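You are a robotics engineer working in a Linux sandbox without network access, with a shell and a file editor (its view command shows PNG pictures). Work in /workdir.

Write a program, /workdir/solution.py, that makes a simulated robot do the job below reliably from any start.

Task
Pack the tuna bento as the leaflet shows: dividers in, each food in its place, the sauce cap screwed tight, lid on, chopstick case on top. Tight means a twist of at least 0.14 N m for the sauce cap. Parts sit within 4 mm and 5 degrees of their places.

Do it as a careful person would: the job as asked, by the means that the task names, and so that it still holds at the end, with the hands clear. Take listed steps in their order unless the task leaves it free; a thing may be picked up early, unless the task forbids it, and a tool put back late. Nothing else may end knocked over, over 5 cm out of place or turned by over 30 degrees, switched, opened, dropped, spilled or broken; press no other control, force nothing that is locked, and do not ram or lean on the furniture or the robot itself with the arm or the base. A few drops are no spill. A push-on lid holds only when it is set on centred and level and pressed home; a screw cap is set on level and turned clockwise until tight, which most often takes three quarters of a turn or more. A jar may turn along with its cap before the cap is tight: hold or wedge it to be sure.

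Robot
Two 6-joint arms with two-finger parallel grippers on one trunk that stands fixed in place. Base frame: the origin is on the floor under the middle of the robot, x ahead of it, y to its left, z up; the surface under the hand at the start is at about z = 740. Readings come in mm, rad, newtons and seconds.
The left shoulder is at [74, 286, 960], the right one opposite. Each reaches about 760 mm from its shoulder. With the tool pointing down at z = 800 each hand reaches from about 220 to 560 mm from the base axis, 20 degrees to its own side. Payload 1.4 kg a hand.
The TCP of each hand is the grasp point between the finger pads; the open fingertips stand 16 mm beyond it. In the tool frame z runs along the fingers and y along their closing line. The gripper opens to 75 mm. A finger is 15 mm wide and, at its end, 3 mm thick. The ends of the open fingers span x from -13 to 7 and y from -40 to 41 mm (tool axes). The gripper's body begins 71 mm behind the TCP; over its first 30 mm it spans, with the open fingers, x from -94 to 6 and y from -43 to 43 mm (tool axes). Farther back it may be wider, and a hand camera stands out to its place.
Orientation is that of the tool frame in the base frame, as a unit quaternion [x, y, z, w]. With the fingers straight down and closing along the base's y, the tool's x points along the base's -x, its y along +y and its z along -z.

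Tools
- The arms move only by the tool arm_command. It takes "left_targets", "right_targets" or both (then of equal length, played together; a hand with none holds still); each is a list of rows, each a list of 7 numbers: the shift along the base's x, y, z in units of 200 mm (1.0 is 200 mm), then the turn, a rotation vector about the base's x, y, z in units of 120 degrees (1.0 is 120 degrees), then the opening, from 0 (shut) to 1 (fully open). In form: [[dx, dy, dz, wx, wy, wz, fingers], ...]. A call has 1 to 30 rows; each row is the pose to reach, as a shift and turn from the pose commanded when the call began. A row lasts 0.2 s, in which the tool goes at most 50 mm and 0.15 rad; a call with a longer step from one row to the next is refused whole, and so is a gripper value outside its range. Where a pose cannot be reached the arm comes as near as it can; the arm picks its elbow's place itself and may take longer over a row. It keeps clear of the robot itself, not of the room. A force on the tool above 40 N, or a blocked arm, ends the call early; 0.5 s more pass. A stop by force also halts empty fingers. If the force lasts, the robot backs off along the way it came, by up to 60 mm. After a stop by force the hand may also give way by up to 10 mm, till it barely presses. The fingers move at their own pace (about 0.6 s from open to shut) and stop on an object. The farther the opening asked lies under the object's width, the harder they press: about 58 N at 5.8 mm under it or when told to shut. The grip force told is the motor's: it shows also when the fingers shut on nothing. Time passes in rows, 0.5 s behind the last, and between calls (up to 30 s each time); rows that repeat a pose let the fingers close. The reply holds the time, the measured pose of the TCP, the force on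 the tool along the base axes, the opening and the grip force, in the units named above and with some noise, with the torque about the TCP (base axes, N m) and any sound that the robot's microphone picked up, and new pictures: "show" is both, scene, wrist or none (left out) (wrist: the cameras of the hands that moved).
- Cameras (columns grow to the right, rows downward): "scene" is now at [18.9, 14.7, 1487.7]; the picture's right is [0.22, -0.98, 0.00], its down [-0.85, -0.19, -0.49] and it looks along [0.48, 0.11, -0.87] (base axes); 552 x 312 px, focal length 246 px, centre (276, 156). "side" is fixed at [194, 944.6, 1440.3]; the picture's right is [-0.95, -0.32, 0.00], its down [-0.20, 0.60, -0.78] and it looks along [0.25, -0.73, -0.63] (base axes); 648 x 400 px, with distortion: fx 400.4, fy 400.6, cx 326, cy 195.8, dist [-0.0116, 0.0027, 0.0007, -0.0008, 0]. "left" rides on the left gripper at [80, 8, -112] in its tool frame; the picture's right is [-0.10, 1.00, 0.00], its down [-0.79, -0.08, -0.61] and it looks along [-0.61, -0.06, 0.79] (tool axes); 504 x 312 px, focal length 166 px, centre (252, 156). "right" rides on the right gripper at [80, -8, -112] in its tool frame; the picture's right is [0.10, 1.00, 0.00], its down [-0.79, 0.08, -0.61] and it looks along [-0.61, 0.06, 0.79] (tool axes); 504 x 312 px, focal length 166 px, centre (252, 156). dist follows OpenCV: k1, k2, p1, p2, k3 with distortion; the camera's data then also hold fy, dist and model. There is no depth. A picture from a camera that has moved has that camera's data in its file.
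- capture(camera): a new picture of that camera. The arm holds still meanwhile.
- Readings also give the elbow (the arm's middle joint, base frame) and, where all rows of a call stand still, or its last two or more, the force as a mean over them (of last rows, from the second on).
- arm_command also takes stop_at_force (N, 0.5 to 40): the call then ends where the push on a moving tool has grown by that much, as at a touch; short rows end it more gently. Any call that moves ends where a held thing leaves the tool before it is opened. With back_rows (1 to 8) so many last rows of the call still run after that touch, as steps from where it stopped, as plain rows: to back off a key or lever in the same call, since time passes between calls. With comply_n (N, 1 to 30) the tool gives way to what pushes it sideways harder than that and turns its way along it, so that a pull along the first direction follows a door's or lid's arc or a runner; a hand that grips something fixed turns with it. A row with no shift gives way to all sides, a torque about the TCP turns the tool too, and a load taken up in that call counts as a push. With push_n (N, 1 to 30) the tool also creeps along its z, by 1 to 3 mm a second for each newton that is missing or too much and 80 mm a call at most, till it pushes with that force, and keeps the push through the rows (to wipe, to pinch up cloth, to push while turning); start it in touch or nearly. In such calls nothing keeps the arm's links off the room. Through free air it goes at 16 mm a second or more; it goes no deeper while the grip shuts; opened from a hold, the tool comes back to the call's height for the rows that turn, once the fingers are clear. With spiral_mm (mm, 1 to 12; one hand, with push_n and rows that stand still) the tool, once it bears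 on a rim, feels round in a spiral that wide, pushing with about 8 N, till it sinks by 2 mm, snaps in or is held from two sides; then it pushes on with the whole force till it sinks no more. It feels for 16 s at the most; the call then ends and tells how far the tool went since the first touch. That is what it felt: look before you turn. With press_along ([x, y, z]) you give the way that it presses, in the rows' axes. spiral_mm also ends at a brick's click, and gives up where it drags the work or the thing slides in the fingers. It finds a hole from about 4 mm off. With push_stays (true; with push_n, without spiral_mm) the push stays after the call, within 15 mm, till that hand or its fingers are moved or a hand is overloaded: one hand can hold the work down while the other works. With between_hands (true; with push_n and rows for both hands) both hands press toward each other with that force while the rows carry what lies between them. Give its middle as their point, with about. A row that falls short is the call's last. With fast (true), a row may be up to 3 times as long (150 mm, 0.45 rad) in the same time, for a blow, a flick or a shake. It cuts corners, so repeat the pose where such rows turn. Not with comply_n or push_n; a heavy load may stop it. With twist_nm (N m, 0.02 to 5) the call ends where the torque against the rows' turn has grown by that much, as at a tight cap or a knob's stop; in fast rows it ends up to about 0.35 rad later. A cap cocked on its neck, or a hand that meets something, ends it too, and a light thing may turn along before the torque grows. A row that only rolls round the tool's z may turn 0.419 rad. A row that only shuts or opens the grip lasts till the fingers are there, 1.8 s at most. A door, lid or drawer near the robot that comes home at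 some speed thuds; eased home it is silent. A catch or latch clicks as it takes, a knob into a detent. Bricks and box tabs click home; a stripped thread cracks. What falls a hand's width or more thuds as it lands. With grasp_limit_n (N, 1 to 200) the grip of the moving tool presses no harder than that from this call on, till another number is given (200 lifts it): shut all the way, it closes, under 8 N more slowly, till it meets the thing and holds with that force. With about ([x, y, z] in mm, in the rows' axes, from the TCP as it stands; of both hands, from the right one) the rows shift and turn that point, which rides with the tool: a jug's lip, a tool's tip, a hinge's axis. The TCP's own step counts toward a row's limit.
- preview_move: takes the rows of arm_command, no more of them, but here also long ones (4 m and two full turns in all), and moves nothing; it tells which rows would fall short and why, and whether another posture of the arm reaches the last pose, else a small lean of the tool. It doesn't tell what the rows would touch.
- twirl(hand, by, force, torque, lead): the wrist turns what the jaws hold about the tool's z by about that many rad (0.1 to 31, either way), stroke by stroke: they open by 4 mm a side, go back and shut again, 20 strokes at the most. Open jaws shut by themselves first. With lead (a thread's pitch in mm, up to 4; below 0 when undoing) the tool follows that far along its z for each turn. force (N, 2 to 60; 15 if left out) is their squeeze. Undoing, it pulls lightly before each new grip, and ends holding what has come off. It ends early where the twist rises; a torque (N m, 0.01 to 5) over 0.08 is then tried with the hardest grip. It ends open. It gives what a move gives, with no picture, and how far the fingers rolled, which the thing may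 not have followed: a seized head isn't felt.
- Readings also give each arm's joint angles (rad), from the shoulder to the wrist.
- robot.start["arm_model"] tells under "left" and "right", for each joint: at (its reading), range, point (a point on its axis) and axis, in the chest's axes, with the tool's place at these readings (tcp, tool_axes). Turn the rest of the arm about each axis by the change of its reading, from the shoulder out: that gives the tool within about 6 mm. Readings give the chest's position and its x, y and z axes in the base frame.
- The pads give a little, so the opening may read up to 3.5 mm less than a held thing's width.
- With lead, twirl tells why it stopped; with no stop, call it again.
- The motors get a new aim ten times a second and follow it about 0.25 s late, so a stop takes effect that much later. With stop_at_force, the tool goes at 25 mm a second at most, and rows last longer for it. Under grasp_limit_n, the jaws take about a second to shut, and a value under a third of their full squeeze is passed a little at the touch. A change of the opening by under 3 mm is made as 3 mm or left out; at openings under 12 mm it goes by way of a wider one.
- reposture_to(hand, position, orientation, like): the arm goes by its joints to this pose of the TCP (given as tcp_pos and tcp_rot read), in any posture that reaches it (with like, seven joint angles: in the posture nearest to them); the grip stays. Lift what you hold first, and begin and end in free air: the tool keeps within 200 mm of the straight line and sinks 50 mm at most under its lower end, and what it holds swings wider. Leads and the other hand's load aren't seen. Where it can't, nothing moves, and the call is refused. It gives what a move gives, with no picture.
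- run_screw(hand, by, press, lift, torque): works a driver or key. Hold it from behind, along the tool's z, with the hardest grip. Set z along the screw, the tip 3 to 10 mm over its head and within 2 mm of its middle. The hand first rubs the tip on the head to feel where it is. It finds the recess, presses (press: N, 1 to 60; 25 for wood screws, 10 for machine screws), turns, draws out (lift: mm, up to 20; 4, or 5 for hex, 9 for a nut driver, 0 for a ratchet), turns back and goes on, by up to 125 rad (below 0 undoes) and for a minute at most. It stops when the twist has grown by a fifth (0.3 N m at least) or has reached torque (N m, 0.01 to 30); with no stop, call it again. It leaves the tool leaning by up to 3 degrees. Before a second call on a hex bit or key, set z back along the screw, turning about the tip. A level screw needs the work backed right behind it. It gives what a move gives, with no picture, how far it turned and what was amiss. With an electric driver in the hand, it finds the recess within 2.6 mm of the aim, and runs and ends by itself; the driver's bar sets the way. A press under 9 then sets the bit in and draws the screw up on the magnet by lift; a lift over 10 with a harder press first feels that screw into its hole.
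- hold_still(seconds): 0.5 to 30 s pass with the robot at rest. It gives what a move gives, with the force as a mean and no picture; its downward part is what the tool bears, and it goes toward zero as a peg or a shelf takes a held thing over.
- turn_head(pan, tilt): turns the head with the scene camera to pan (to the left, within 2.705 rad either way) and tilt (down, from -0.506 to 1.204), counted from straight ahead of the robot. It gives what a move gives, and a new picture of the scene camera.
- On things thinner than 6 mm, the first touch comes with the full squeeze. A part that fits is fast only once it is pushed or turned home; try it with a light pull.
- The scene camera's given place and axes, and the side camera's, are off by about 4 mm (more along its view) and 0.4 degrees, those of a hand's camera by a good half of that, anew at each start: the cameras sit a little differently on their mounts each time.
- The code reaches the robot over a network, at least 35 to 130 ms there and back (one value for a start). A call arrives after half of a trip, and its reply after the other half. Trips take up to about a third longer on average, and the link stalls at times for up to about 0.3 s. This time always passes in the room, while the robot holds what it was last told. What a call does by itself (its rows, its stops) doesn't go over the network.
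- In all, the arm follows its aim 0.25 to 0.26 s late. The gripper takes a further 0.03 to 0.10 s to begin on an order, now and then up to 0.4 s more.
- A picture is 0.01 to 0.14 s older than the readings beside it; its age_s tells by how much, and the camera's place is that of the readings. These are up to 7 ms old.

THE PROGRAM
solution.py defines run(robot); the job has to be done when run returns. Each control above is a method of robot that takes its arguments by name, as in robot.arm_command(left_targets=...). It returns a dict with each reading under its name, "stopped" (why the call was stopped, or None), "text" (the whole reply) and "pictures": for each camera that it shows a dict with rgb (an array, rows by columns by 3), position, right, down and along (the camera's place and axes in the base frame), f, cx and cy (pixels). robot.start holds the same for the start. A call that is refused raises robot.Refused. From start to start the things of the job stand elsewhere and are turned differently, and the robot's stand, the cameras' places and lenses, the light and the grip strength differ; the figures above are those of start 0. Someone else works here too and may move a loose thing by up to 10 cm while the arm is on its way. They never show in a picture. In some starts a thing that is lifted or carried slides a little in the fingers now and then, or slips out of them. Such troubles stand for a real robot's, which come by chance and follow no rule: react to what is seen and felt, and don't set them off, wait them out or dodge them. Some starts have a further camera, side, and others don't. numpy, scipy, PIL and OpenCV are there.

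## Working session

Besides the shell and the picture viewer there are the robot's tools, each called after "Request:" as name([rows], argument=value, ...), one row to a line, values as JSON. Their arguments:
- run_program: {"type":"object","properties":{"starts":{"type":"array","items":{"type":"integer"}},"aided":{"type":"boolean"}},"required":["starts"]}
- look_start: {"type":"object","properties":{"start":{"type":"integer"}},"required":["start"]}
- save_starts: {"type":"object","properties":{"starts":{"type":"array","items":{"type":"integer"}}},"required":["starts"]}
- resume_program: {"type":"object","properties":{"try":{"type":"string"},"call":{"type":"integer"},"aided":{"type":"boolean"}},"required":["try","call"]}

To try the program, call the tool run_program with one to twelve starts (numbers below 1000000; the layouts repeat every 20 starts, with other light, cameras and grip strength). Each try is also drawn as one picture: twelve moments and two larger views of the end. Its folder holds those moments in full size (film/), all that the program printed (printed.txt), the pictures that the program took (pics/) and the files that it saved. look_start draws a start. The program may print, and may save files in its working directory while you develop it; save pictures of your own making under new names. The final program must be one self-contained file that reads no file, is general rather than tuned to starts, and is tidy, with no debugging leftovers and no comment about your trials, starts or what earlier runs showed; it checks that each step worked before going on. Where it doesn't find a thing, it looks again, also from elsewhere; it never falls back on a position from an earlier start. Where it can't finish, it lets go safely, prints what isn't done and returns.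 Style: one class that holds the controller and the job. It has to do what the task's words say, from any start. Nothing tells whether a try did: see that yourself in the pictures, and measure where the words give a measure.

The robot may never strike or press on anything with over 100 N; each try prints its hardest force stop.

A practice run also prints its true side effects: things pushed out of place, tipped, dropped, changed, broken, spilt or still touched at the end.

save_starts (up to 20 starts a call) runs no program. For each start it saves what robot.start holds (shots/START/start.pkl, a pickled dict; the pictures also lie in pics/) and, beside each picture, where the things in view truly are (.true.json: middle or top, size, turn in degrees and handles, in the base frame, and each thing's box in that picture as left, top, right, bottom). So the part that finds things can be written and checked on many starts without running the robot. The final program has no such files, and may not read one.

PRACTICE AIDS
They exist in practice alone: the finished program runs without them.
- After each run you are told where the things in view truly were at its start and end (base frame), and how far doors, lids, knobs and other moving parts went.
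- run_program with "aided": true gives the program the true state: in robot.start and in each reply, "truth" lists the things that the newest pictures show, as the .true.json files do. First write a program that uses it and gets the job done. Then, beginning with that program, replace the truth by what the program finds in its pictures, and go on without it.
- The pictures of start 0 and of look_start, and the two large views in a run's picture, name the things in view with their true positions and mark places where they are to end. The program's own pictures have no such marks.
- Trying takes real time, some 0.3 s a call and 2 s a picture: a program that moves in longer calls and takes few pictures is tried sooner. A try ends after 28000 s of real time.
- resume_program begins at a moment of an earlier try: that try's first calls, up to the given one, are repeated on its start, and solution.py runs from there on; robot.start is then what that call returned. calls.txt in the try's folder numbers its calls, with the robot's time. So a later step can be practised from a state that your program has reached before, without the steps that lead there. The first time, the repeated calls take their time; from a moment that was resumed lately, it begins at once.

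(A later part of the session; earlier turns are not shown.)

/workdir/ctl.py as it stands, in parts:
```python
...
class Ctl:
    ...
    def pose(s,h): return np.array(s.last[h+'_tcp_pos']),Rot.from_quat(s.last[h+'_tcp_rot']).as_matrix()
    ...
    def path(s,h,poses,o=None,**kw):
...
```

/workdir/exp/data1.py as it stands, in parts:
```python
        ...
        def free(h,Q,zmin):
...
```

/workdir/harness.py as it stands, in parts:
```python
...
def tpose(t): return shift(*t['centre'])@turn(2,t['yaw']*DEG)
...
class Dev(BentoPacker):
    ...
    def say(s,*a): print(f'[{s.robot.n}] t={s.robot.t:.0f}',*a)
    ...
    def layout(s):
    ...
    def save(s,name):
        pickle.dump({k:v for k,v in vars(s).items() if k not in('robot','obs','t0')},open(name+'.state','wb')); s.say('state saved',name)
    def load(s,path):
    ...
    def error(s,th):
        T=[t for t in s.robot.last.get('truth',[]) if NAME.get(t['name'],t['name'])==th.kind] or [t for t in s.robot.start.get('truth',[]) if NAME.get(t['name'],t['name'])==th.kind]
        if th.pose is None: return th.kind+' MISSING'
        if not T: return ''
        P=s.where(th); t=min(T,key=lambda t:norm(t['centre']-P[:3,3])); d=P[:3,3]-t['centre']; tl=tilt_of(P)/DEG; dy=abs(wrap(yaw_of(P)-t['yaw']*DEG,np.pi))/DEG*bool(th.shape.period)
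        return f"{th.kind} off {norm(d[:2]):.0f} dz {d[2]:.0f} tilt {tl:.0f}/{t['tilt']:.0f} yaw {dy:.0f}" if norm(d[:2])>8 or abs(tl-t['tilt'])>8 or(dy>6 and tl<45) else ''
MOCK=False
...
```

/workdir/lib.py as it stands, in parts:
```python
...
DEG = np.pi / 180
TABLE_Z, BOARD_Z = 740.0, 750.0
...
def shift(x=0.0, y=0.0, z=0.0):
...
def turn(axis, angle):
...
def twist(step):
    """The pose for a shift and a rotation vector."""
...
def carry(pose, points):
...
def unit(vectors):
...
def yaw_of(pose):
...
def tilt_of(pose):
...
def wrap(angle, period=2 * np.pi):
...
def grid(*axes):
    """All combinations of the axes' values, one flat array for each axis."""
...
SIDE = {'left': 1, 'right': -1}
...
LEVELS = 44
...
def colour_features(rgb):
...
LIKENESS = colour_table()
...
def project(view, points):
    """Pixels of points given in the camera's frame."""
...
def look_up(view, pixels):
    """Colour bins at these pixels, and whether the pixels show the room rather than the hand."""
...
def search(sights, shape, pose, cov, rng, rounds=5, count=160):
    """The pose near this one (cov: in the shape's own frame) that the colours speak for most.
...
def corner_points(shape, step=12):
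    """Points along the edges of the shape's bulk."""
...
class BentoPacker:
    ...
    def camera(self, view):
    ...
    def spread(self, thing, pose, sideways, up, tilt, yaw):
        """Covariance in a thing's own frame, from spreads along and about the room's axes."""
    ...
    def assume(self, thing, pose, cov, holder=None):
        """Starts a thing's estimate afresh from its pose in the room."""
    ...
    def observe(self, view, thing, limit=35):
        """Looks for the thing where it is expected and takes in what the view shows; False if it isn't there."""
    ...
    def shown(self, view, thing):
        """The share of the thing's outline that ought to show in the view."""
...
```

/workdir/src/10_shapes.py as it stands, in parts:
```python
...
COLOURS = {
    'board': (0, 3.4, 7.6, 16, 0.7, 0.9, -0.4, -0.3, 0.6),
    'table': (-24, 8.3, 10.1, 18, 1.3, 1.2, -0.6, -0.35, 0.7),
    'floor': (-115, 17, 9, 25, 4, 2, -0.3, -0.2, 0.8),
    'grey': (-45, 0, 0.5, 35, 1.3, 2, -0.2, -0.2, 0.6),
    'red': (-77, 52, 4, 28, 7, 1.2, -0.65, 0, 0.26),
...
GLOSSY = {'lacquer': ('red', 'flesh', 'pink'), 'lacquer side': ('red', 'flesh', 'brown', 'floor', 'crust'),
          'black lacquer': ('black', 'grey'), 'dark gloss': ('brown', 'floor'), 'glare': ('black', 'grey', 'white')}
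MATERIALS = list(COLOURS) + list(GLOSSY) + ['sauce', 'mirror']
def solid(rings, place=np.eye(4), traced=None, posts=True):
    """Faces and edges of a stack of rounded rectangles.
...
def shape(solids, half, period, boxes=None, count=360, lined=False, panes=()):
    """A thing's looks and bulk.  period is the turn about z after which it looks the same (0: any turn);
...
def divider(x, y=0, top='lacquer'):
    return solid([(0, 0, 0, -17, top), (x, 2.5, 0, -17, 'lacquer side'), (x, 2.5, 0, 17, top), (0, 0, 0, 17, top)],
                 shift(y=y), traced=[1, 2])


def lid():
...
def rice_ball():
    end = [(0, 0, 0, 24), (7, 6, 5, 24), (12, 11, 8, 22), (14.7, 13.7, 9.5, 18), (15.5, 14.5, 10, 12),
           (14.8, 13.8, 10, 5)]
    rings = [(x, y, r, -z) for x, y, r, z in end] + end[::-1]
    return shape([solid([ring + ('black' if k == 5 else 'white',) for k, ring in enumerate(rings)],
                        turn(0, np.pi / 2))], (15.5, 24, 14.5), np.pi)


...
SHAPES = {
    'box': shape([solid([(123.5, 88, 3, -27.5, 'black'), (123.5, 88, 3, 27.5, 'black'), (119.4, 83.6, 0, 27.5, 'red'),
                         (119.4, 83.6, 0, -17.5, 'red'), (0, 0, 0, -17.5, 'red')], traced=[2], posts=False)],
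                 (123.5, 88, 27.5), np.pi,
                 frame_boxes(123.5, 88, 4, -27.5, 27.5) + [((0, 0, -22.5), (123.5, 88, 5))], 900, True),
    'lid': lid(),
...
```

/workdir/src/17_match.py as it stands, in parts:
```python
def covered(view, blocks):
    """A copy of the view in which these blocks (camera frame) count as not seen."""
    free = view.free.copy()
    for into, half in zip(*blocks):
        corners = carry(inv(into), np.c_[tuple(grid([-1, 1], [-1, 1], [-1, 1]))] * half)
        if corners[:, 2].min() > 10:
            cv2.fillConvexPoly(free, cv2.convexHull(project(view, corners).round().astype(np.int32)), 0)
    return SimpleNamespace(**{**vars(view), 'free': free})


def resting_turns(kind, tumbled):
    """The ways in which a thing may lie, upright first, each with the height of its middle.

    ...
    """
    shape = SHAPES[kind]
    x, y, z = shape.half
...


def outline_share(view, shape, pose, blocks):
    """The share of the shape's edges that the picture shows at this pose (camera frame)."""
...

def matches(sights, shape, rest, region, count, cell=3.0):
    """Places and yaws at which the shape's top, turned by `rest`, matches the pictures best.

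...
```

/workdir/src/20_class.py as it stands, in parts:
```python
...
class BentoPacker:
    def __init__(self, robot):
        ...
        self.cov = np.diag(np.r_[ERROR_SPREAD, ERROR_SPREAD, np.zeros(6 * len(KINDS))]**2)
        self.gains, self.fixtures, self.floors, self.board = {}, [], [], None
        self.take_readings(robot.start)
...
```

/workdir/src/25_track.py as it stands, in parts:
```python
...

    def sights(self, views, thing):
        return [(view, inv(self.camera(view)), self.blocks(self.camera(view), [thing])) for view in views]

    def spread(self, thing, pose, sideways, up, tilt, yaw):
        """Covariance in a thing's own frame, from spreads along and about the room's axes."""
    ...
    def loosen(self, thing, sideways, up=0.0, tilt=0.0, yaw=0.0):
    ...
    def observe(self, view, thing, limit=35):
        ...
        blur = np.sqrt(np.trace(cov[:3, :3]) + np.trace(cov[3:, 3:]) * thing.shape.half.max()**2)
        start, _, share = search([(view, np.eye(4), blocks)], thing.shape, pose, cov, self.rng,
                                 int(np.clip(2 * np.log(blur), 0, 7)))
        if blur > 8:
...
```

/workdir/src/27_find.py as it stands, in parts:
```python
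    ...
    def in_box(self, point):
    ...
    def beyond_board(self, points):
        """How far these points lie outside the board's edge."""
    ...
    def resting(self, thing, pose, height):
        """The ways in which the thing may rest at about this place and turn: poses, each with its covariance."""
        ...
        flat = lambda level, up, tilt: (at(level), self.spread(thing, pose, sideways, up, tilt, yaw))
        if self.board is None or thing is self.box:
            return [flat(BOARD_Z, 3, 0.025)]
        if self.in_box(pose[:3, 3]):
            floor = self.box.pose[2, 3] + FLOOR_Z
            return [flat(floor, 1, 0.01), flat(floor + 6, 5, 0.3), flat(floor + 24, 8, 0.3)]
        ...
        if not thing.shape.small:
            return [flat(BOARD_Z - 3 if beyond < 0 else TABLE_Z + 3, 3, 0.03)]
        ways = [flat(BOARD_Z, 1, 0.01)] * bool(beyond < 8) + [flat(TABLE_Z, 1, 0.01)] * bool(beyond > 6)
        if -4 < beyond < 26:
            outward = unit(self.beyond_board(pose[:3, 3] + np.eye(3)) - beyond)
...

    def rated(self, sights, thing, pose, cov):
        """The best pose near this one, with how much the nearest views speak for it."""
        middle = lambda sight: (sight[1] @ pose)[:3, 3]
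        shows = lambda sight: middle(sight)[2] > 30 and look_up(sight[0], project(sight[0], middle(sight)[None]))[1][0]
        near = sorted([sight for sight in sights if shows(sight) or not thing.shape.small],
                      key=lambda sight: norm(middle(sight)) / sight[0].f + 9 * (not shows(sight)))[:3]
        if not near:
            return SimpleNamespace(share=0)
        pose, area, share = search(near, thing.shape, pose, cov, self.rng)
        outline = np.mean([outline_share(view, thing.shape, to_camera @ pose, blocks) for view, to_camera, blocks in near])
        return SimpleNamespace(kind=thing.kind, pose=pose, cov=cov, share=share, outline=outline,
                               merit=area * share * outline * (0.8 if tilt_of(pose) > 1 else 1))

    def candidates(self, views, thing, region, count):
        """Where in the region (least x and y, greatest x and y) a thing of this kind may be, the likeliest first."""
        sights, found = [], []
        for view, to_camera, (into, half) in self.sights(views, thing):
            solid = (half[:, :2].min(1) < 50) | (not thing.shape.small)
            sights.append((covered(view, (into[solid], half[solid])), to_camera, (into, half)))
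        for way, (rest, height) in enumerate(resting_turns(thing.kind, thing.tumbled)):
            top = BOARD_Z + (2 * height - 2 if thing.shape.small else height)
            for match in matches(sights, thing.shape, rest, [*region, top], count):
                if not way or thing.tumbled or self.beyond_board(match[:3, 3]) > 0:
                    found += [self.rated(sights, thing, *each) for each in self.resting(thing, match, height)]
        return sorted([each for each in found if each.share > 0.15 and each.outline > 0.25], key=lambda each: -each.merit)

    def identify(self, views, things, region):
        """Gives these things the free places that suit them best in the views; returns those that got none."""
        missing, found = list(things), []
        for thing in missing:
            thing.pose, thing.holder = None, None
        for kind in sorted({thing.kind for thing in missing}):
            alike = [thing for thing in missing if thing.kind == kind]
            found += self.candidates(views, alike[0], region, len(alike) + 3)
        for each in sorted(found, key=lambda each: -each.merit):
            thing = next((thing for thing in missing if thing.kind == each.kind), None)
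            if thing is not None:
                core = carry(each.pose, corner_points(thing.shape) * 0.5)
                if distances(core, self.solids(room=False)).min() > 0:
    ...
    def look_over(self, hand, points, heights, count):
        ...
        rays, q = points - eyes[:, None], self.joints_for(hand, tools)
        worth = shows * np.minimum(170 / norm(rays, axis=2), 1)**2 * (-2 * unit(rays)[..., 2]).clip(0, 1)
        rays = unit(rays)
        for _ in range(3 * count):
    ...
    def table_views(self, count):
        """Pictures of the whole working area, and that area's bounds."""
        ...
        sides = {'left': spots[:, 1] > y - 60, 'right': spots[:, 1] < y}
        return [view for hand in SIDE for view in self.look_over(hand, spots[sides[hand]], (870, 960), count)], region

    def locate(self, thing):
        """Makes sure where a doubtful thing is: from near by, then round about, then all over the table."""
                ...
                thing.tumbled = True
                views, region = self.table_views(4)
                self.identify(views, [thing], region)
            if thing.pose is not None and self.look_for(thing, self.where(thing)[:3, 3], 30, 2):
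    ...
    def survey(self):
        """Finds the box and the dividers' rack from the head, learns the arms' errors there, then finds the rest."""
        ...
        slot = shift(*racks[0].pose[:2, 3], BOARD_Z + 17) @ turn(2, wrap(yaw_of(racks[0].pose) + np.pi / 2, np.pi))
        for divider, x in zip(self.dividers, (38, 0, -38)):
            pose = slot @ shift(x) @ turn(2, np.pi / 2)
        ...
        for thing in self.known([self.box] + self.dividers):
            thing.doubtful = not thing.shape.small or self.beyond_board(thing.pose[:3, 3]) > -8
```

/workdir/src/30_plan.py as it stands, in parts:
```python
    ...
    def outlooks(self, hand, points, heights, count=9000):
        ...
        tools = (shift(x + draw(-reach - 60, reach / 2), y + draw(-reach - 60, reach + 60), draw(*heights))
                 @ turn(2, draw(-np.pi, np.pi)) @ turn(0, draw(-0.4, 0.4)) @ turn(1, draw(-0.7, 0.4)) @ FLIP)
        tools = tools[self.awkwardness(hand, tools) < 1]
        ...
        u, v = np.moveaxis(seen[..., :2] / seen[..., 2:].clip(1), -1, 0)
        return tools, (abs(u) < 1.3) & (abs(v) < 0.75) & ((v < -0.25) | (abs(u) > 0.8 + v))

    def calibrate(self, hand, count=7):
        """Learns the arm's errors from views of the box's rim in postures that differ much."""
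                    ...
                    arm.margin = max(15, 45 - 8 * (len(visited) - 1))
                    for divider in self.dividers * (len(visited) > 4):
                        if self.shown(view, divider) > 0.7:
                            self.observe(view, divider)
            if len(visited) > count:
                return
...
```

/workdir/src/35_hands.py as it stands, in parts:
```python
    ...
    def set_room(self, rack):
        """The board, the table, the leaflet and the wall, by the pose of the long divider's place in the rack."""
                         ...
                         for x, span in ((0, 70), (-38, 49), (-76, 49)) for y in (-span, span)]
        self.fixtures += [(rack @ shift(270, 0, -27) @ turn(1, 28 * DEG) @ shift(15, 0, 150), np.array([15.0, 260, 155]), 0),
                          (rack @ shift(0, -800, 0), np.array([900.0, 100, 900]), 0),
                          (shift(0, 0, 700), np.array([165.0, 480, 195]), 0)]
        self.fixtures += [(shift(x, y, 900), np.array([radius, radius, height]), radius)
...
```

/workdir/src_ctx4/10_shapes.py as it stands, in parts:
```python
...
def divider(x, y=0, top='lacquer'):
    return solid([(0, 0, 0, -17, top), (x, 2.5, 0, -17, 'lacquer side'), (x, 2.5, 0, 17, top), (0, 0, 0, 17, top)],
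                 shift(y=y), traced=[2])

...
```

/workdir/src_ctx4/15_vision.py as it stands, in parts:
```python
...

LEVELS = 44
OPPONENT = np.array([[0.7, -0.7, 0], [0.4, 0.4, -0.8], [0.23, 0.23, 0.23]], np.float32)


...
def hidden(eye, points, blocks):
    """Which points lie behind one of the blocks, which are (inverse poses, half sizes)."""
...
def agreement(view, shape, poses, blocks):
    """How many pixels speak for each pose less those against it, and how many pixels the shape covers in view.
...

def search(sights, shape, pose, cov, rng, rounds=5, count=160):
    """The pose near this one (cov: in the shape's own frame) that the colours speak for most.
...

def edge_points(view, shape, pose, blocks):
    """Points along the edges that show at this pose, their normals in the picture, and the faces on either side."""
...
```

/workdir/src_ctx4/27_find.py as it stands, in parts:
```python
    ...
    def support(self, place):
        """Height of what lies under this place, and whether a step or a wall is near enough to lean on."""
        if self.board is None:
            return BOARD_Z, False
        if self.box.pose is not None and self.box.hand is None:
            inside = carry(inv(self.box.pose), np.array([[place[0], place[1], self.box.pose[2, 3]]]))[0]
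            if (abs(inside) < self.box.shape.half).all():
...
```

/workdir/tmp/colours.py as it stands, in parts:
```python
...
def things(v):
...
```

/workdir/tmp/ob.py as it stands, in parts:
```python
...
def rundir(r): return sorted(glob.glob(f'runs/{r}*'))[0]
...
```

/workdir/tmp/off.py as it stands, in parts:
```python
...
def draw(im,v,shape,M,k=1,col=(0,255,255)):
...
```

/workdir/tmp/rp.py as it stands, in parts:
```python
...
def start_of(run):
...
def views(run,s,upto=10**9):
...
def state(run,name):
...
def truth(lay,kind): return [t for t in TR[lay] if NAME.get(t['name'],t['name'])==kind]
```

View /workdir/tmp/a.png

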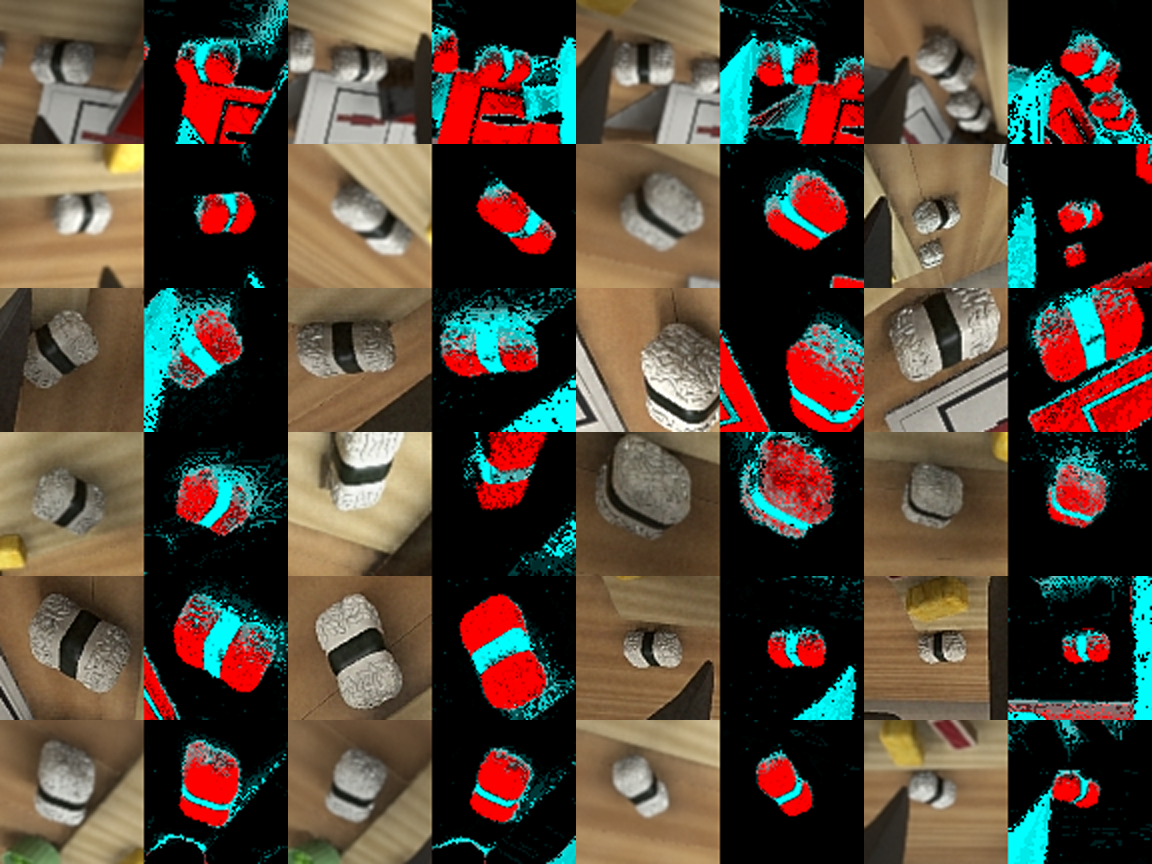

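```bash
cd /workdir && cat > tmp/u2.py <<'EOF'
from rp import *
F={}; NOB=(np.zeros((0,4,4)),np.zeros((0,3))); level=(np.arange(LEVELS)+.5)**2*400/LEVELS**2; FE=colour_features(np.c_[tuple(grid(level,level,level))])
for lay in range(10):
    run=rundir(f'023_start{lay}'); s=state(run,'survey'); s0=BentoPacker(start_of(run)); s0.board=s.board
    for h in SIDE: s0.arms[h].errors=s.arms[h].errors
    V=[v for v in views(run,s0,125) if v.hand]
    print(lay,'scene box err',end=' ')
    l=[x for x in open(run+'/log.txt') if 'noted box' in x][0]; print(np.array(l.split('[')[2].split(']')[0].split(),float)-truth(lay,'box')[0]['centre'],'final',s.box.pose[:3,3]-truth(lay,'box')[0]['centre'],s.dividers[0].pose[:3,3]-truth(lay,'long divider')[0]['centre'],s.arms['left'].errors[:6]/DEG,s.arms['right'].errors[:6]/DEG)
    for kind in('rice ball','roll'):
      sh=SHAPES[kind]
      for t in truth(lay,kind):
        if t['tilt']>5 and kind=='roll': continue
        for v in V:
            M=inv(s0.camera(v))@tpose(t)
            if not(50<M[2,3]<230 and look_up(v,project(v,M[None,:3,3]))[1][0]): continue
            P,area,share=search([(v,np.eye(4),NOB)],sh,M,np.diag(np.square([10,10,1,.01,.01,.05])),s.rng,7)
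            pts=carry(P,sh.points); ok=(sh.normal[sh.face]@P[:3,:3].T*unit(pts)).sum(1)<-.5; b,seen=look_up(v,project(v,pts))
            if share>.25:
                for m in set(sh.material[sh.face]): F.setdefault((kind,MATERIALS[m]),[]).append(b[ok&seen&(sh.material[sh.face]==m)])
for k,b in F.items():
    b=np.concatenate(b); f=FE[b]; c=np.corrcoef(f.T); print(k,len(b),np.percentile(f,[10,50,90],axis=0).T.round(1).tolist(),np.array([c[0,1],c[0,2],c[1,2]]),{m:round(float((LIKENESS[i,b]>0).mean()),2) for i,m in enumerate(COLOURS) if (LIKENESS[i,b]>0).mean()>.04})
EOF
python tmp/u2.py
```

```text
0 scene box err [3.3 1.3 0.4] final [-3.95 -8.09 -4.71] [-4.17 -5.28 -0.53] [-0.9   0.83 -1.39  0.38  0.5   0.56] [-0.3  -0.49  0.2   2.85 -1.7   3.06]
1 scene box err [-0.1 -7.8 -0.7] final [-7.72  4.47 -2.15] [-5.93  2.09 -0.55] [ 0.1   0.77 -0.73  2.74  1.16  0.26] [ 1.24 -0.3   0.03 -1.89 -1.13 -2.03]
2 scene box err [-2.   4.1  2.7] final [-5.32 -3.42 -4.05] [-4.82 -0.4  -0.33] [-0.57  0.54 -0.55  0.02  0.18 -0.37] [-1.21  1.26 -0.54  3.39  0.87  0.92]
3 scene box err [-9.3 -4.5  0.1] final [-15.56   4.54  -1.4 ] [-13.95   3.55  -1.12] [ 1.22  0.24 -0.1   4.75 -2.31  0.28] [ 0.37 -0.28  0.89  0.31  1.47 -2.88]
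4 scene box err [ 8.2 -5.7 -0.9] final [ 1.75 -3.74 -1.17] [ 1.73 -3.03 -0.27] [-0.75 -0.05 -0.15 -1.3   0.97  3.74] [-0.56  0.35 -0.36  0.35  0.46  0.52]
5 scene box err [10.5 -4.2  1. ] final [-1.34 -3.57 -2.51] [ 0.46 -1.93 -0.37] [-0.07 -0.11 -0.41  0.28 -1.57 -0.79] [-0.48  0.44 -0.71  0.46  1.01 -2.71]
6 scene box err [-1.1  0.7 -1.4] final [ -1.94 -12.91  -2.48] [-2.47 -7.43 -0.46] [-2.73 -0.36 -0.8  -2.9   3.91 -1.37] [-1.35 -0.12 -0.44  5.65 -0.89 -1.04]
7 scene box err [-9.6 -1.7 -2.8] final [-8.37 -6.31 -2.13] [-8.22 -3.94 -0.34] [ 0.1  -0.34  0.85 -0.39 -1.09  2.87] [ 0.32  0.23 -0.28  2.44 -1.57  0.63]
8 scene box err [ 0.6 -0.5  2. ] final [-1.67  3.07 -2.73] [-1.68  0.62 -0.23] [ 0.67  0.57 -0.76  1.88 -0.62  2.52] [ 0.46 -0.13 -0.34 -0.99  0.1   3.6 ]
9 scene box err [ 4.1 -6.4  0.1] final [ 1.15 -5.7  -1.29] [ 1.03 -3.19  0.11] [-0.55 -0.74 -0.16 -1.43  0.57  2.56] [-0.28  0.04  0.15 -0.6  -1.15 -3.5 ]
('rice ball', 'white') 2973 [[-50.1, -5.5, 27.5], [0.0, 0.0, 2.9], [0.0, 2.4, 5.3]] [-0.43 -0.56  0.25] {'grey': 0.4, 'black': 0.08, 'brown': 0.06, 'white': 0.86}
('rice ball', 'black') 767 [[-180.5, -117.2, -31.6], [-4.2, 0.0, 4.2], [2.3, 4.2, 12.1]] [-0.1  -0.73  0.12] {'grey': 0.28, 'black': 0.81, 'brown': 0.14, 'white': 0.11, 'green': 0.09}
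('roll', 'white') 3211 [[-12.7, 19.2, 35.5], [-2.1, 0.0, 2.1], [0.0, 2.1, 4.7]] [-0.37 -0.54  0.01] {'board': 0.06, 'grey': 0.13, 'white': 0.96}
('roll', 'green') 411 [[-24.4, -0.2, 19.4], [-10.7, -7.7, -4.4], [8.5, 14.5, 19.4]] [ 0.42 -0.47 -0.9 ] {'white': 0.07, 'green': 0.99}
('roll', 'black') 1789 [[-179.0, -153.6, -96.6], [0.0, 4.4, 5.2], [7.5, 11.5, 13.0]] [-0.16 -0.57  0.03] {'grey': 0.04, 'black': 0.93, 'brown': 0.09, 'crust': 0.04}
```

```bash
cd /workdir && cat > tmp/u3.py <<'EOF'
from rp import *
def dv(x,traced): return shape([solid([(0,0,0,-17,'lacquer'),(x,2.5,0,-17,'lacquer side'),(x,2.5,0,17,'lacquer'),(0,0,0,17,'lacquer')],traced=traced)],(x,2.5,17),np.pi)
for name in sys.argv[1:]:
  R=[]
  for lay in range(10):
    run=rundir(f'023_start{lay}'); s=BentoPacker(start_of(run)); s.board=state(run,'survey').board
    tb=truth(lay,'box')[0]; P=shift(*tb['centre'][:2],777.5)@turn(2,tb['yaw']*DEG); flat=tb['tilt']==0 and 'flat' in name
    s.assume(s.box,P,s.spread(s.box,P,10,.3 if flat else 3,.002 if flat else .025,.04))
    T=truth(lay,'long divider')+sorted(truth(lay,'short divider'),key=lambda t:-t['centre'][0])
    for d,t in zip(s.dividers,T):
        P=tpose(t); s.assume(d,P,s.spread(d,P,10,3 if 'loose' in name else .5,.004,.025)); d.shape=dv(d.shape.half[0],[2] if 'top' in name else [1,2])
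    t=truth(lay,'lid')[0]; P=tpose(t); s.assume(s.lid,P,s.spread(s.lid,P,10,3,.01,.03)); k={'left':0,'right':0}
    for v in views(run,s,52):
        if not v.hand: continue
        k[v.hand]+=1
        if s.shown(v,s.box)>.5: s.observe(v,s.box)
        if k[v.hand]>3:
            for d in s.dividers+[s.lid]:
                if s.shown(v,d)>.7: s.observe(v,d)
    R.append(np.r_[s.box.pose[:3,3]-tb['centre']-[0,0,.4],s.dividers[0].pose[:3,3]-T[0]['centre'],s.dividers[2].pose[:3,3]-T[2]['centre'],s.lid.pose[:3,3]-t['centre']])
  R=np.array(R); print(name,'box, long, short, lid\n mean',R.mean(0).round(1),'\n sd  ',R.std(0).round(1))
EOF
python tmp/u3.py both top & python tmp/u3.py top-flat-loose both-flat-loose; wait
```

```text
top-flat-loose box, long, short, lid
 mean [-2.8 -2.6 -0.2 -2.5 -1.1 -1.   5.3  0.2  0.  -0.6 -2.7  0.4] 
 sd   [ 5.2  5.7  0.6  4.8  3.9  1.2 11.8  4.4  1.2  9.3  4.8  1.2]
both-flat-loose box, long, short, lid
 mean [-3.5 -2.1 -1.4 -2.9 -0.7 -0.4  1.3 -0.7  0.5 -1.8 -2.5  0.3] 
 sd   [5.2 5.6 1.9 4.8 3.6 0.9 7.6 2.5 1.2 9.1 5.4 1.1]
both box, long, short, lid
 mean [-4.7 -2.2 -2.7 -4.2 -1.1 -0.2  0.1 -0.6  0.2 -2.5 -2.8 -0.8] 
 sd   [5.  5.5 1.  4.9 3.4 0.2 7.3 2.6 0.2 8.9 5.8 1.5]
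top box, long, short, lid
 mean [-3.7 -2.8 -0.5 -3.6 -1.6 -0.1  5.  -1.   0.1 -1.3 -3.   0.2] 
 sd   [ 5.5  5.5  0.6  5.1  3.4  0.5 11.4  2.5  0.3  9.5  5.3  1.4]
```

```bash
cd /workdir && cat > tmp/ed.py <<'EOF'
import os; os.chdir('/workdir')
def sub(path, old, new):
    s=open(path).read(); assert old in s, (path, old[:60]); open(path,'w').write(s.replace(old,new,1))
def between(path, a, b, new):
    s=open(path).read(); i=s.index(a); j=s.index(b,i) if b else len(s); open(path,'w').write(s[:i]+new+s[j:])
EOF
python - <<'EOF'
import sys; sys.path.insert(0,'/workdir/tmp')
from ed import *
sub('src/10_shapes.py',"shift(y=y), traced=[1, 2])","shift(y=y), traced=[2])")
sub('src/10_shapes.py',"""'glare': ('black', 'grey', 'white')}""","""'rice': ('white', 'grey'),
          'dark gloss': ('brown', 'floor'), 'glare': ('black', 'grey', 'white')}""")
sub('src/10_shapes.py',"""'black lacquer': ('black', 'grey'), 'dark gloss': ('brown', 'floor'), ""","""'black lacquer': ('black', 'grey'), """)
sub('src/10_shapes.py',"('black' if k == 5 else 'white',)","('black' if k == 5 else 'rice',)")
between('src/17_match.py','def covered','def resting_turns','''def covered(view, blocks):
    """A copy of the view in which these blocks (camera frame) count as not seen."""
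    rows, columns = view.free.shape
    v, u = grid(np.arange(2, rows, 4), np.arange(2, columns, 4))
    behind = hidden(np.zeros(3), 2e3 * np.c_[(np.c_[u, v] - view.centre) / view.f, np.ones(len(u))], blocks)
    behind = cv2.resize(behind.reshape(rows // 4, -1).astype(np.uint8), (columns, rows))
    return SimpleNamespace(**{**vars(view), 'free': view.free * (1 - behind)})


''')
between('src/15_vision.py','def search','def edge_points','''def search(view, shape, pose, cov, blocks, rng, rounds=5, count=160):
    """The pose near this one (camera frame; cov in the shape's own) that the colours speak for most.

    Returns the pose, the agreeing area in square mm and the share of the visible area that agrees.
    """
    def rate(steps):
        return np.array(agreement(view, shape, pose @ twist(steps), blocks)) * (max(pose[2, 3], 30) / view.f)**2

    size = 4 * np.prod(np.sort(shape.half)[1:])
    root = np.linalg.cholesky(cov + 1e-10 * np.eye(6))
    mean, spread = np.zeros(6), 1.3 * np.eye(6)
    for _ in range(rounds):
        draws = np.vstack([mean, mean + rng.standard_normal((count, 6)) @ spread.T])
        merit = 40 * rate(draws @ root.T)[0] / size - (draws**2).sum(1) / 2
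        best = draws[np.argsort(-merit)[:count // 10]]
        mean = np.average(best, 0, np.linspace(1, 0.1, len(best)))
        spread = np.linalg.cholesky(np.cov(best.T) + 0.1 * spread @ spread.T)
    area, cover = rate((root @ mean)[None])[:, 0]
    return pose @ twist(root @ mean), area, area / max(cover, 0.15 * size)


''')
sub('src/25_track.py',"""search([(view, np.eye(4), blocks)], thing.shape, pose, cov, self.rng,
                                 int(np.clip(2 * np.log(blur), 0, 7)))""","""search(view, thing.shape, pose, cov, blocks, self.rng, int(np.clip(2 * np.log(blur), 0, 7)))""")
between('src/25_track.py','    def sights','    def spread','')
between('src/27_find.py','    def rated','    def identify','''    def rated(self, sights, thing, pose, cov):
        """The best pose near this one, with how much the views that show it best speak for it."""
        def clarity(view, to_camera, _):
            points = carry(to_camera @ pose, thing.shape.points[::8])
            return np.mean(look_up(view, project(view, points))[1] * (points[:, 2] > 30))**3 / norm(points.mean(0))

        fits, weights = [], np.array([clarity(*sight) for sight in sights])
        for k in np.argsort(-weights)[:min(3, (weights > 0.3 * weights.max()).sum())]:
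            view, to_camera, blocks = sights[k]
            seen, area, share = search(view, thing.shape, to_camera @ pose, cov, blocks, self.rng)
            fits.append((weights[k], area, share, outline_share(view, thing.shape, seen, blocks), inv(to_camera) @ seen))
        if not fits:
            return SimpleNamespace(share=0)
        weights, *figures, poses = (np.array(column) for column in zip(*fits))
        area, share, outline = np.average(figures, 1, weights)
        pose = poses[np.argmax(weights * figures[2] * figures[1])]
        return SimpleNamespace(kind=thing.kind, pose=pose, cov=cov, share=share, outline=outline,
                               merit=area * share * outline * (0.8 if tilt_of(pose) > 1 else 1))

    def candidates(self, views, thing, region, count):
        """Where in the region (least x and y, greatest x and y) a thing of this kind may be, the likeliest first."""
        sights, found = [], []
        for view in views:
            camera = self.camera(view)
            into, half = blocks = self.blocks(camera, [thing])
            mask = (half[:, :2].min(1) < 50) | (not thing.shape.small)
            into, half = into[mask], half[mask]
            if self.leaflet:
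                into, half = np.r_[into, [inv(self.leaflet[0]) @ camera]], np.r_[half, [self.leaflet[1]]]
            sights.append((covered(view, (into, half)), inv(camera), blocks))
        for way, (rest, height) in enumerate(resting_turns(thing.kind, thing.tumbled)):
            top = BOARD_Z + (2 * height - 5 if thing.shape.small else height)
            for match in matches(sights, thing.shape, rest, [*region, top], count):
                if not way or thing.tumbled or self.beyond_board(match[:3, 3]) > 0:
                    found += [self.rated(sights, thing, *each) for each in self.resting(thing, match, height)]
        return sorted([each for each in found if each.share > 0.2 and each.outline > 0.3], key=lambda each: -each.merit)

''')
sub('src/20_class.py',"self.gains, self.fixtures, self.floors, self.board = {}, [], [], None","self.gains, self.fixtures, self.floors, self.board, self.leaflet = {}, [], [], None, None")
sub('src/35_hands.py',"""        self.fixtures += [(rack @ shift(270, 0, -27) @ turn(1, 28 * DEG) @ shift(15, 0, 150), np.array([15.0, 260, 155]), 0),
                          (rack @ shift(0, -800, 0), np.array([900.0, 100, 900]), 0),
""","""        self.leaflet = (rack @ shift(278, 0, -27) @ turn(1, 28 * DEG) @ shift(10, 0, 165), np.array([10.0, 235, 140]), 0)
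        self.fixtures += [self.leaflet, (rack @ shift(0, -800, 0), np.array([900.0, 100, 900]), 0),
""")
between('src/27_find.py',"        for divider, x in zip(self.dividers, (38","        views, region = self.table_views(4)\n        self.identify(views, [self.lid",'''        self.set_room(slot @ shift(38))
        pose = slot @ shift(38) @ turn(2, np.pi / 2)
        self.assume(self.dividers[0], pose, self.spread(self.dividers[0], pose, 10, 0.5, 0.004, 0.025))
        self.assume(self.box, *self.resting(self.box, self.box.pose, 27.5)[0])
        self.loosen(self.box, 8)
        for hand in SIDE:
            self.calibrate(hand)
            self.set_room(self.dividers[0].pose @ turn(2, -np.pi / 2))
            for divider, y in zip(self.dividers[1:], (38, 76)):
                pose = self.dividers[0].pose @ shift(y=y)
                self.assume(divider, pose, self.spread(divider, pose, 3, 0.5, 0.004, 0.015))
''')
sub('src/27_find.py',"""        if self.board is None or thing is self.box:
            return [flat(BOARD_Z, 3, 0.025)]
        if self.in_box(pose[:3, 3]):
""","""        if self.board is None:
            return [flat(BOARD_Z, 3, 0.025)]
        if thing is not self.box and self.in_box(pose[:3, 3]):
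""")
sub('src/27_find.py',"""            return [flat(BOARD_Z - 3 if beyond < 0 else TABLE_Z + 3, 3, 0.03)]
""","""            corners = self.beyond_board(carry(pose, corner_points(thing.shape, 50)))
            if corners.max() < 0 or corners.min() > 10:
                return [flat(BOARD_Z if beyond < 0 else TABLE_Z, 0.5, 0.003)]
            return [flat(BOARD_Z - 1 if beyond < 0 else TABLE_Z + 3, 2, 0.025)]
""")
sub('src/27_find.py',"""        ways = [flat(BOARD_Z, 1, 0.01)] * bool(beyond < 8) + [flat(TABLE_Z, 1, 0.01)] * bool(beyond > 6)
        if -4 < beyond < 26:""","""        ways = [flat(BOARD_Z, 1, 0.01)] * bool(beyond < 10) + [flat(TABLE_Z, 1, 0.01)] * bool(beyond > 2)
        if -8 < beyond < 28:""")
sub('src/27_find.py',"""            thing.doubtful = not thing.shape.small or self.beyond_board(thing.pose[:3, 3]) > -8""","""            thing.doubtful = self.beyond_board(thing.pose[:3, 3]) > -10""")
sub('src/30_plan.py',"""                    for divider in self.dividers * (len(visited) > 4):
                        if self.shown(view, divider) > 0.7:
                            self.observe(view, divider)
""","""                    if len(visited) > 4 and self.shown(view, self.dividers[0]) > 0.7:
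                        self.observe(view, self.dividers[0])
""")
EOF
./build.sh lib
cat > tmp/u4.py <<'EOF'
from rp import *
ims=[]
for run in sorted(glob.glob(f'runs/{sys.argv[1]}_*'))[int(sys.argv[2])::2]:
    lay=int(run.split('start')[1])%20; s=state(run,'survey'); s.set_room(s.dividers[0].pose@turn(2,-np.pi/2)); s0=BentoPacker(start_of(run)); s0.board=s.board
    last=int([x for x in open(run+'/log.txt') if 'noted' in x][1].split(']')[0][1:]); V=[v for v in views(run,s0,last) if v.hand][-8:]
    x,y=s.board[:2,3]; R=np.array([x-210,y-560,x+230,y+680]); t0=time.time(); N={}
    s.noted=lambda th,e,f:N.update({id(th):e})
    for th in s.things[1:3]+s.things[6:]: th.pose=None
    s.identify(V,[s.lid,s.case],R); s.identify(V,s.things[6:],R); out=[]
    ref=np.median([th.pose[:3,3]-min(truth(lay,th.kind),key=lambda t:norm(t['centre']-th.pose[:3,3]))['centre'] for th in s.things[6:17] if th.pose is not None],0)
    for th in s.things[1:3]+s.things[6:]:
        if th.pose is None: out.append(th.kind+' MISSING'); continue
        e=N[id(th)]; q=f'({e.share:.2f} {e.outline:.2f})'; tl=tilt_of(th.pose)/DEG
        if not truth(lay,th.kind): out.append(f'{th.kind} {tl:.0f} {q}'); continue
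        t=min(truth(lay,th.kind),key=lambda t:norm(t['centre']-th.pose[:3,3])); d=norm((th.pose[:3,3]-t['centre']-ref)[:2]); dy=abs(wrap(yaw_of(th.pose)-t['yaw']*DEG,np.pi))/DEG*bool(th.shape.period)
        if d>(9 if th.shape.small else 25) or abs(tl-t['tilt']%90*1.0-90*(t['tilt']==90 and th.kind!='rice ball'))>9 or dy>9 or e.share<.4: out.append(f"{th.kind} off {d:.0f} tilt {tl:.0f}/{t['tilt']:.0f} yaw {dy:.0f} {q}")
    print(lay,*out,'%.0fs'%(time.time()-t0),sep=' | ')
EOF
python tmp/u4.py 023 0 & python tmp/u4.py 023 1; wait
```

```text
0 | case 0 (0.40 0.66) | tuna off 4 tilt 0/0 yaw 0 (0.20 0.71) | rice ball off 26 tilt 0/0 yaw 5 (0.47 0.67) | pot 0 (0.60 0.54) | cap 0 (1.00 0.91) | 5s
2 | case 0 (0.56 0.48) | rice ball off 13 tilt 20/0 yaw 1 (0.48 0.90) | roll MISSING | roll MISSING | pot 17 (0.53 0.40) | cap 0 (0.97 0.97) | 6s
4 | case 0 (0.77 0.92) | rice ball off 15 tilt 29/18 yaw 29 (0.47 0.64) | roll off 2 tilt 10/22 yaw 0 (0.77 0.89) | pot 19 (0.51 0.49) | cap 0 (0.98 0.95) | 6s
6 | lid off 32 tilt 0/0 yaw 3 (0.53 0.88) | case 0 (0.54 0.58) | rice ball MISSING | ginger cup off 11 tilt 10/0 yaw 0 (0.90 1.00) | pot 0 (0.34 0.37) | cap 0 (1.00 0.96) | 6s
8 | case 0 (0.54 0.82) | rice ball off 20 tilt 25/0 yaw 2 (0.46 0.95) | rice ball MISSING | pot 0 (0.52 0.37) | cap 0 (0.99 0.99) | 6s
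1 | case 1 (0.75 0.90) | tuna off 2 tilt 10/16 yaw 0 (0.30 0.78) | rice ball MISSING | rice ball MISSING | roll MISSING | pot 0 (0.59 0.54) | cap 0 (0.99 0.94) | 5s
3 | case 0 (0.44 0.65) | omelette off 1 tilt 0/0 yaw 9 (0.88 0.95) | rice ball off 10 tilt 16/90 yaw 0 (0.67 0.74) | pot 0 (0.59 0.49) | cap 0 (0.98 0.92) | 6s
5 | lid MISSING | case 0 (0.29 0.74) | rice ball off 11 tilt 31/20 yaw 8 (0.40 0.64) | roll MISSING | pot 19 (0.69 0.69) | cap 20 (1.00 0.96) | 6s
7 | case 0 (0.46 0.85) | rice ball off 16 tilt 22/90 yaw 1 (0.53 0.89) | pot 0 (0.62 0.58) | cap 0 (0.99 0.99) | 6s
9 | case 0 (0.35 0.36) | rice ball off 27 tilt 26/0 yaw 55 (0.40 0.59) | pot 0 (0.48 0.32) | cap 18 (0.99 0.94) | 6s
```

```bash
cd /workdir && cat > tmp/u5.py <<'EOF'
from rp import *
run=rundir(sys.argv[1]); kind=sys.argv[2]; lay=int(run.split('start')[1])%20; s=state(run,'survey'); s.set_room(s.dividers[0].pose@turn(2,-np.pi/2)); s0=BentoPacker(start_of(run)); s0.board=s.board
last=int([x for x in open(run+'/log.txt') if 'noted' in x][1].split(']')[0][1:]); V=[v for v in views(run,s0,last) if v.hand][-8:]
x,y=s.board[:2,3]; R=np.array([x-210,y-560,x+230,y+680])
for th in s.things[1:3]+s.things[6:]: th.pose=None
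th=[t for t in s.things if t.kind==kind][0]; M=[]; om=lib.matches
def mm(sights,*a): M.append((sights,om(sights,*a))); return M[-1][1]
lib.matches=mm; C=s.candidates(V,th,R,5)
print([t['centre'] for t in truth(lay,kind)]); print([m[:2,3].round() for m in M[0][1]]); print([(c.pose[:3,3].round(),round(c.share,2),round(c.outline,2)) for c in C][:5])
ims=[]
for v,tc,b in M[0][0]:
    im=(v.rgb*(.45+.55*v.free[...,None])).astype(np.uint8)
    for m in M[0][1]:
        p=(tc@shift(z=770)@m)[:3,3]
        if p[2]>30: cv2.circle(im,tuple(project(v,p).astype(int)),9,(0,255,255),1)
    ims.append(im)
mgrid(ims,3)
EOF
python tmp/u5.py 023_start1 'rice ball'
```

```text
[[589.0, -168.0, 754.0], [608.0, -26.0, 754.0]]
[array([ 553., -179.]), array([ 325., -137.]), array([ 448., -293.]), array([313., 832.]), array([427., 622.])]
[]
```

View /workdir/tmp/a.png

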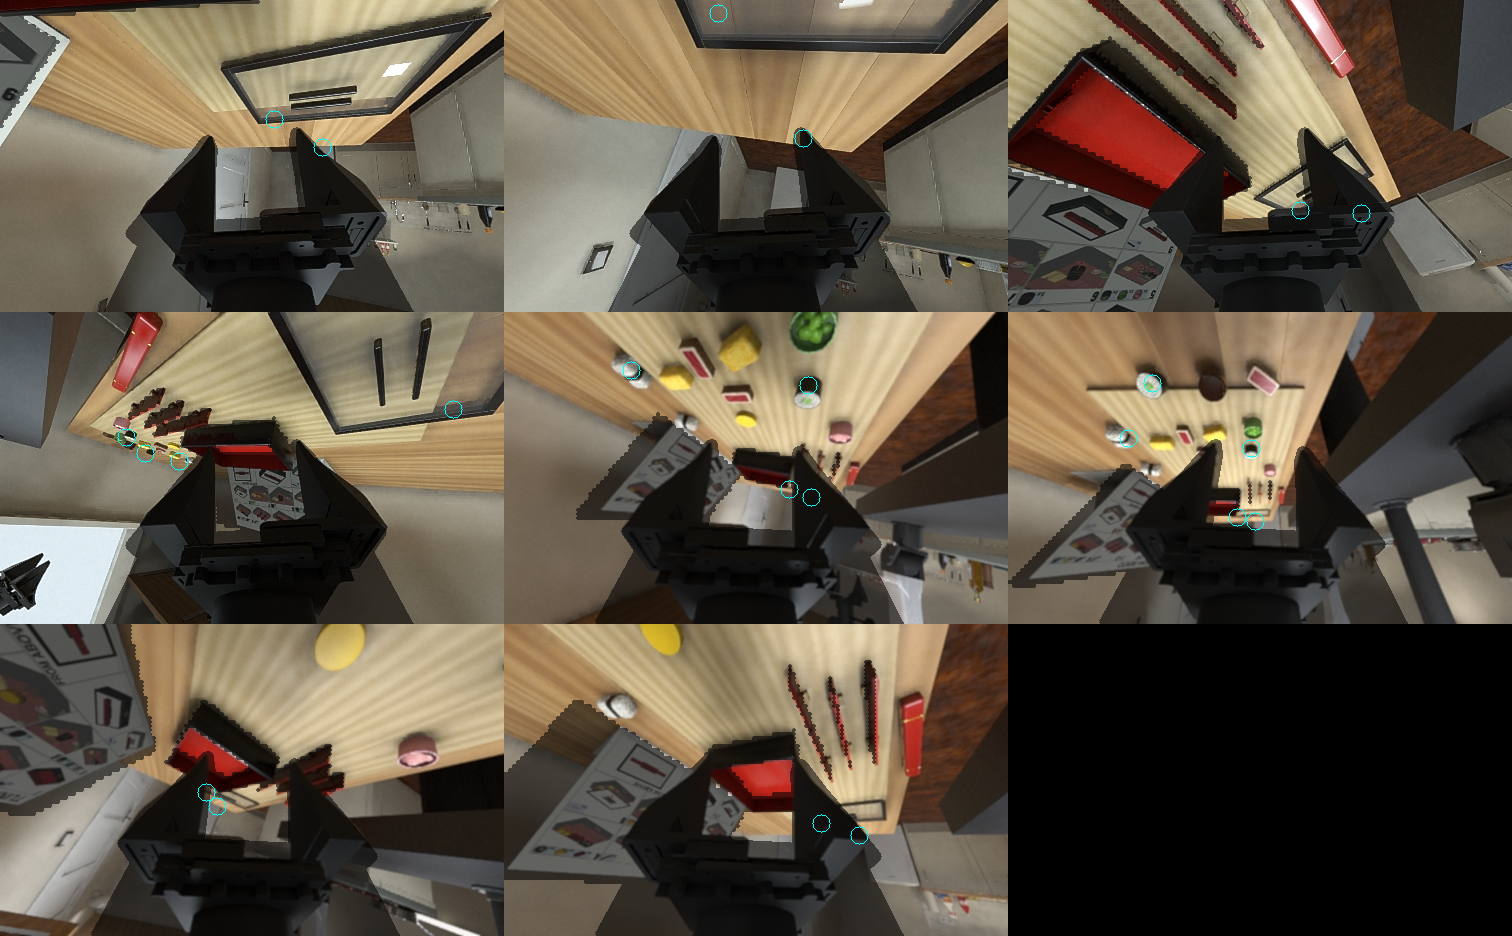

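```bash
cd /workdir && python - <<'EOF'
import sys; sys.path.insert(0,'/workdir/tmp')
from ed import *
sub('src/27_find.py',"""        worth = shows * np.minimum(170 / norm(rays, axis=2), 1)**2 * (-2 * unit(rays)[..., 2]).clip(0, 1)
""","""        worth = shows * np.minimum(160 / norm(rays, axis=2), 1) * (-4 * unit(rays)[..., 2] - 2.5).clip(0, 1)
""")
sub('src/27_find.py',"(870, 960), count)","(900, 1010), count)")
sub('src/27_find.py',"""        views, region = self.table_views(4)
        self.identify(views, [self.lid""","""        views, region = self.table_views(5)
        self.identify(views, [self.lid""")
sub('src/27_find.py',"self.table_views(4)","self.table_views(5)")
sub('src/27_find.py',"""            top = BOARD_Z + (2 * height - 5 if thing.shape.small else height)
            for match in matches(sights, thing.shape, rest, [*region, top], count):
""","""            top = ground + [0, 0, 2 * height - 4 if thing.shape.small else height]
            for match in matches(sights, thing.shape, rest, top, count):
""")
sub('src/27_find.py',"""        sights, found = [], []
        for view in views:""","""        sights, found = [], []
        ground = np.stack(np.meshgrid(np.arange(*region[::2], CELL), np.arange(*region[1::2], CELL), BOARD_Z,
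                                      indexing='ij'), -1)[:, :, 0]
        if thing.shape.small:
            ground[..., 2] += (TABLE_Z - BOARD_Z) * (self.beyond_board(ground) / 20).clip(0, 1)
        for view in views:""")
between('src/17_match.py','def matches',None,'''def matches(sights, shape, rest, ground, count):
    """Places and yaws at which the shape's top, turned by `rest`, matches the pictures best.

    ground is a grid of points, CELL apart, at the height of that top.
    """
    cells, points = ground.shape[:2], ground.reshape(-1, 3).astype(np.float32)
    upward = (shape.normal[shape.face] @ rest[2, :3]).clip(0)
    materials = np.unique(shape.material[shape.face[upward > 0.3]])
    maps, weights = np.zeros((len(materials), len(points)), np.float32), 1e-4
    for view, to_camera, _ in sights:
        seen = carry(to_camera.astype(np.float32), points)
        bins, free = look_up(view, project(view, seen))
        weight = free * (seen[:, 2] > 30) * (view.f / norm(seen, axis=1))**2 * (unit(seen) @ to_camera[:3, 2])**4
        maps, weights = maps + LIKENESS[materials[:, None], bins] * weight, weights + weight
    maps = ((maps + 1e-4 * -1) / weights).astype(np.float32).reshape(-1, *cells)
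    maps -= np.array([cv2.GaussianBlur(each, (0, 0), 30 / CELL) for each in maps])
    reach = int(norm(shape.half) / CELL) + 1
    span = shape.period if rest[2, 2]**2 > 0.5 else 2 * np.pi
    best, best_yaw = np.full(cells, -np.inf), np.zeros(cells)
    for yaw in np.arange(0, span + 1e-3, min(0.5, 6 / shape.half.max())):
        spots = (carry(turn(2, yaw) @ rest, shape.points)[:, :2] / CELL).round().astype(int) + reach
        score = 0
        for material, likeness in zip(materials, maps):
            kernel = np.zeros((2 * reach + 1,) * 2, np.float32)
            np.add.at(kernel, tuple(spots.T), upward * (shape.material[shape.face] == material) * shape.patch)
            score = score + cv2.filter2D(likeness, -1, kernel, borderType=cv2.BORDER_CONSTANT)
        best_yaw[score > best], best = yaw, np.maximum(best, score)
    found = []
    while len(found) < count and best.max() > 0:
        cell = np.unravel_index(best.argmax(), cells)
        found.append(shift(*ground[cell][:2]) @ turn(2, best_yaw[cell]) @ rest)
        best[norm(ground - ground[cell], axis=2) < 24] = 0
    return found


'''.replace("(maps + 1e-4 * -1)","(maps - 1e-4)"))
sub('src/15_vision.py',"LEVELS = 44\n","LEVELS = 44\nCELL = 3.0\n")
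sub('src/30_plan.py',"turn(1, draw(-0.7, 0.4))","turn(1, draw(-0.7, 0.5))")
sub('src/30_plan.py',"return tools, (abs(u) < 1.3) & (abs(v) < 0.75) & ((v < -0.25) | (abs(u) > 0.8 + v))","return tools, (abs(u) < 1.3) & (abs(v) < 0.8) & ((v < -0.22) | (abs(u) > 0.8 + v) | (abs(u) < 0.1) & (v < 0.1))")
EOF
sed -i "s/if norm(d\[:2\])>8 or abs/if norm(d[:2])>20 or abs/; s/or(dy>6 and/or(dy>8 and/" harness.py
cat > exp/s1.py <<'EOF'
def experiment(s):
    import contextlib
    with open('log.txt','w') as f, contextlib.redirect_stdout(f): s.survey()
    s.say('layout',s.layout(),[e for e in map(s.error,s.things) if e]); s.save('survey')
    with open('log.txt','a') as f, contextlib.redirect_stdout(f):
        for th in s.things:
            if th.doubtful or th.pose is None:
                try: s.locate(th)
                except RuntimeError as e: print(e)
    s.say([e for e in map(s.error,s.things) if e],'pot tilt %.0f'%(tilt_of(s.pot.pose)/DEG)); s.save('located')
EOF
sed -i "s/; s.say('state saved',name)/; print('state saved',name,s.robot.n,file=open('log.txt','a'))/" harness.py
./build.sh exp/s1.py && python -c "import solution"
```

```text
(no output)
```

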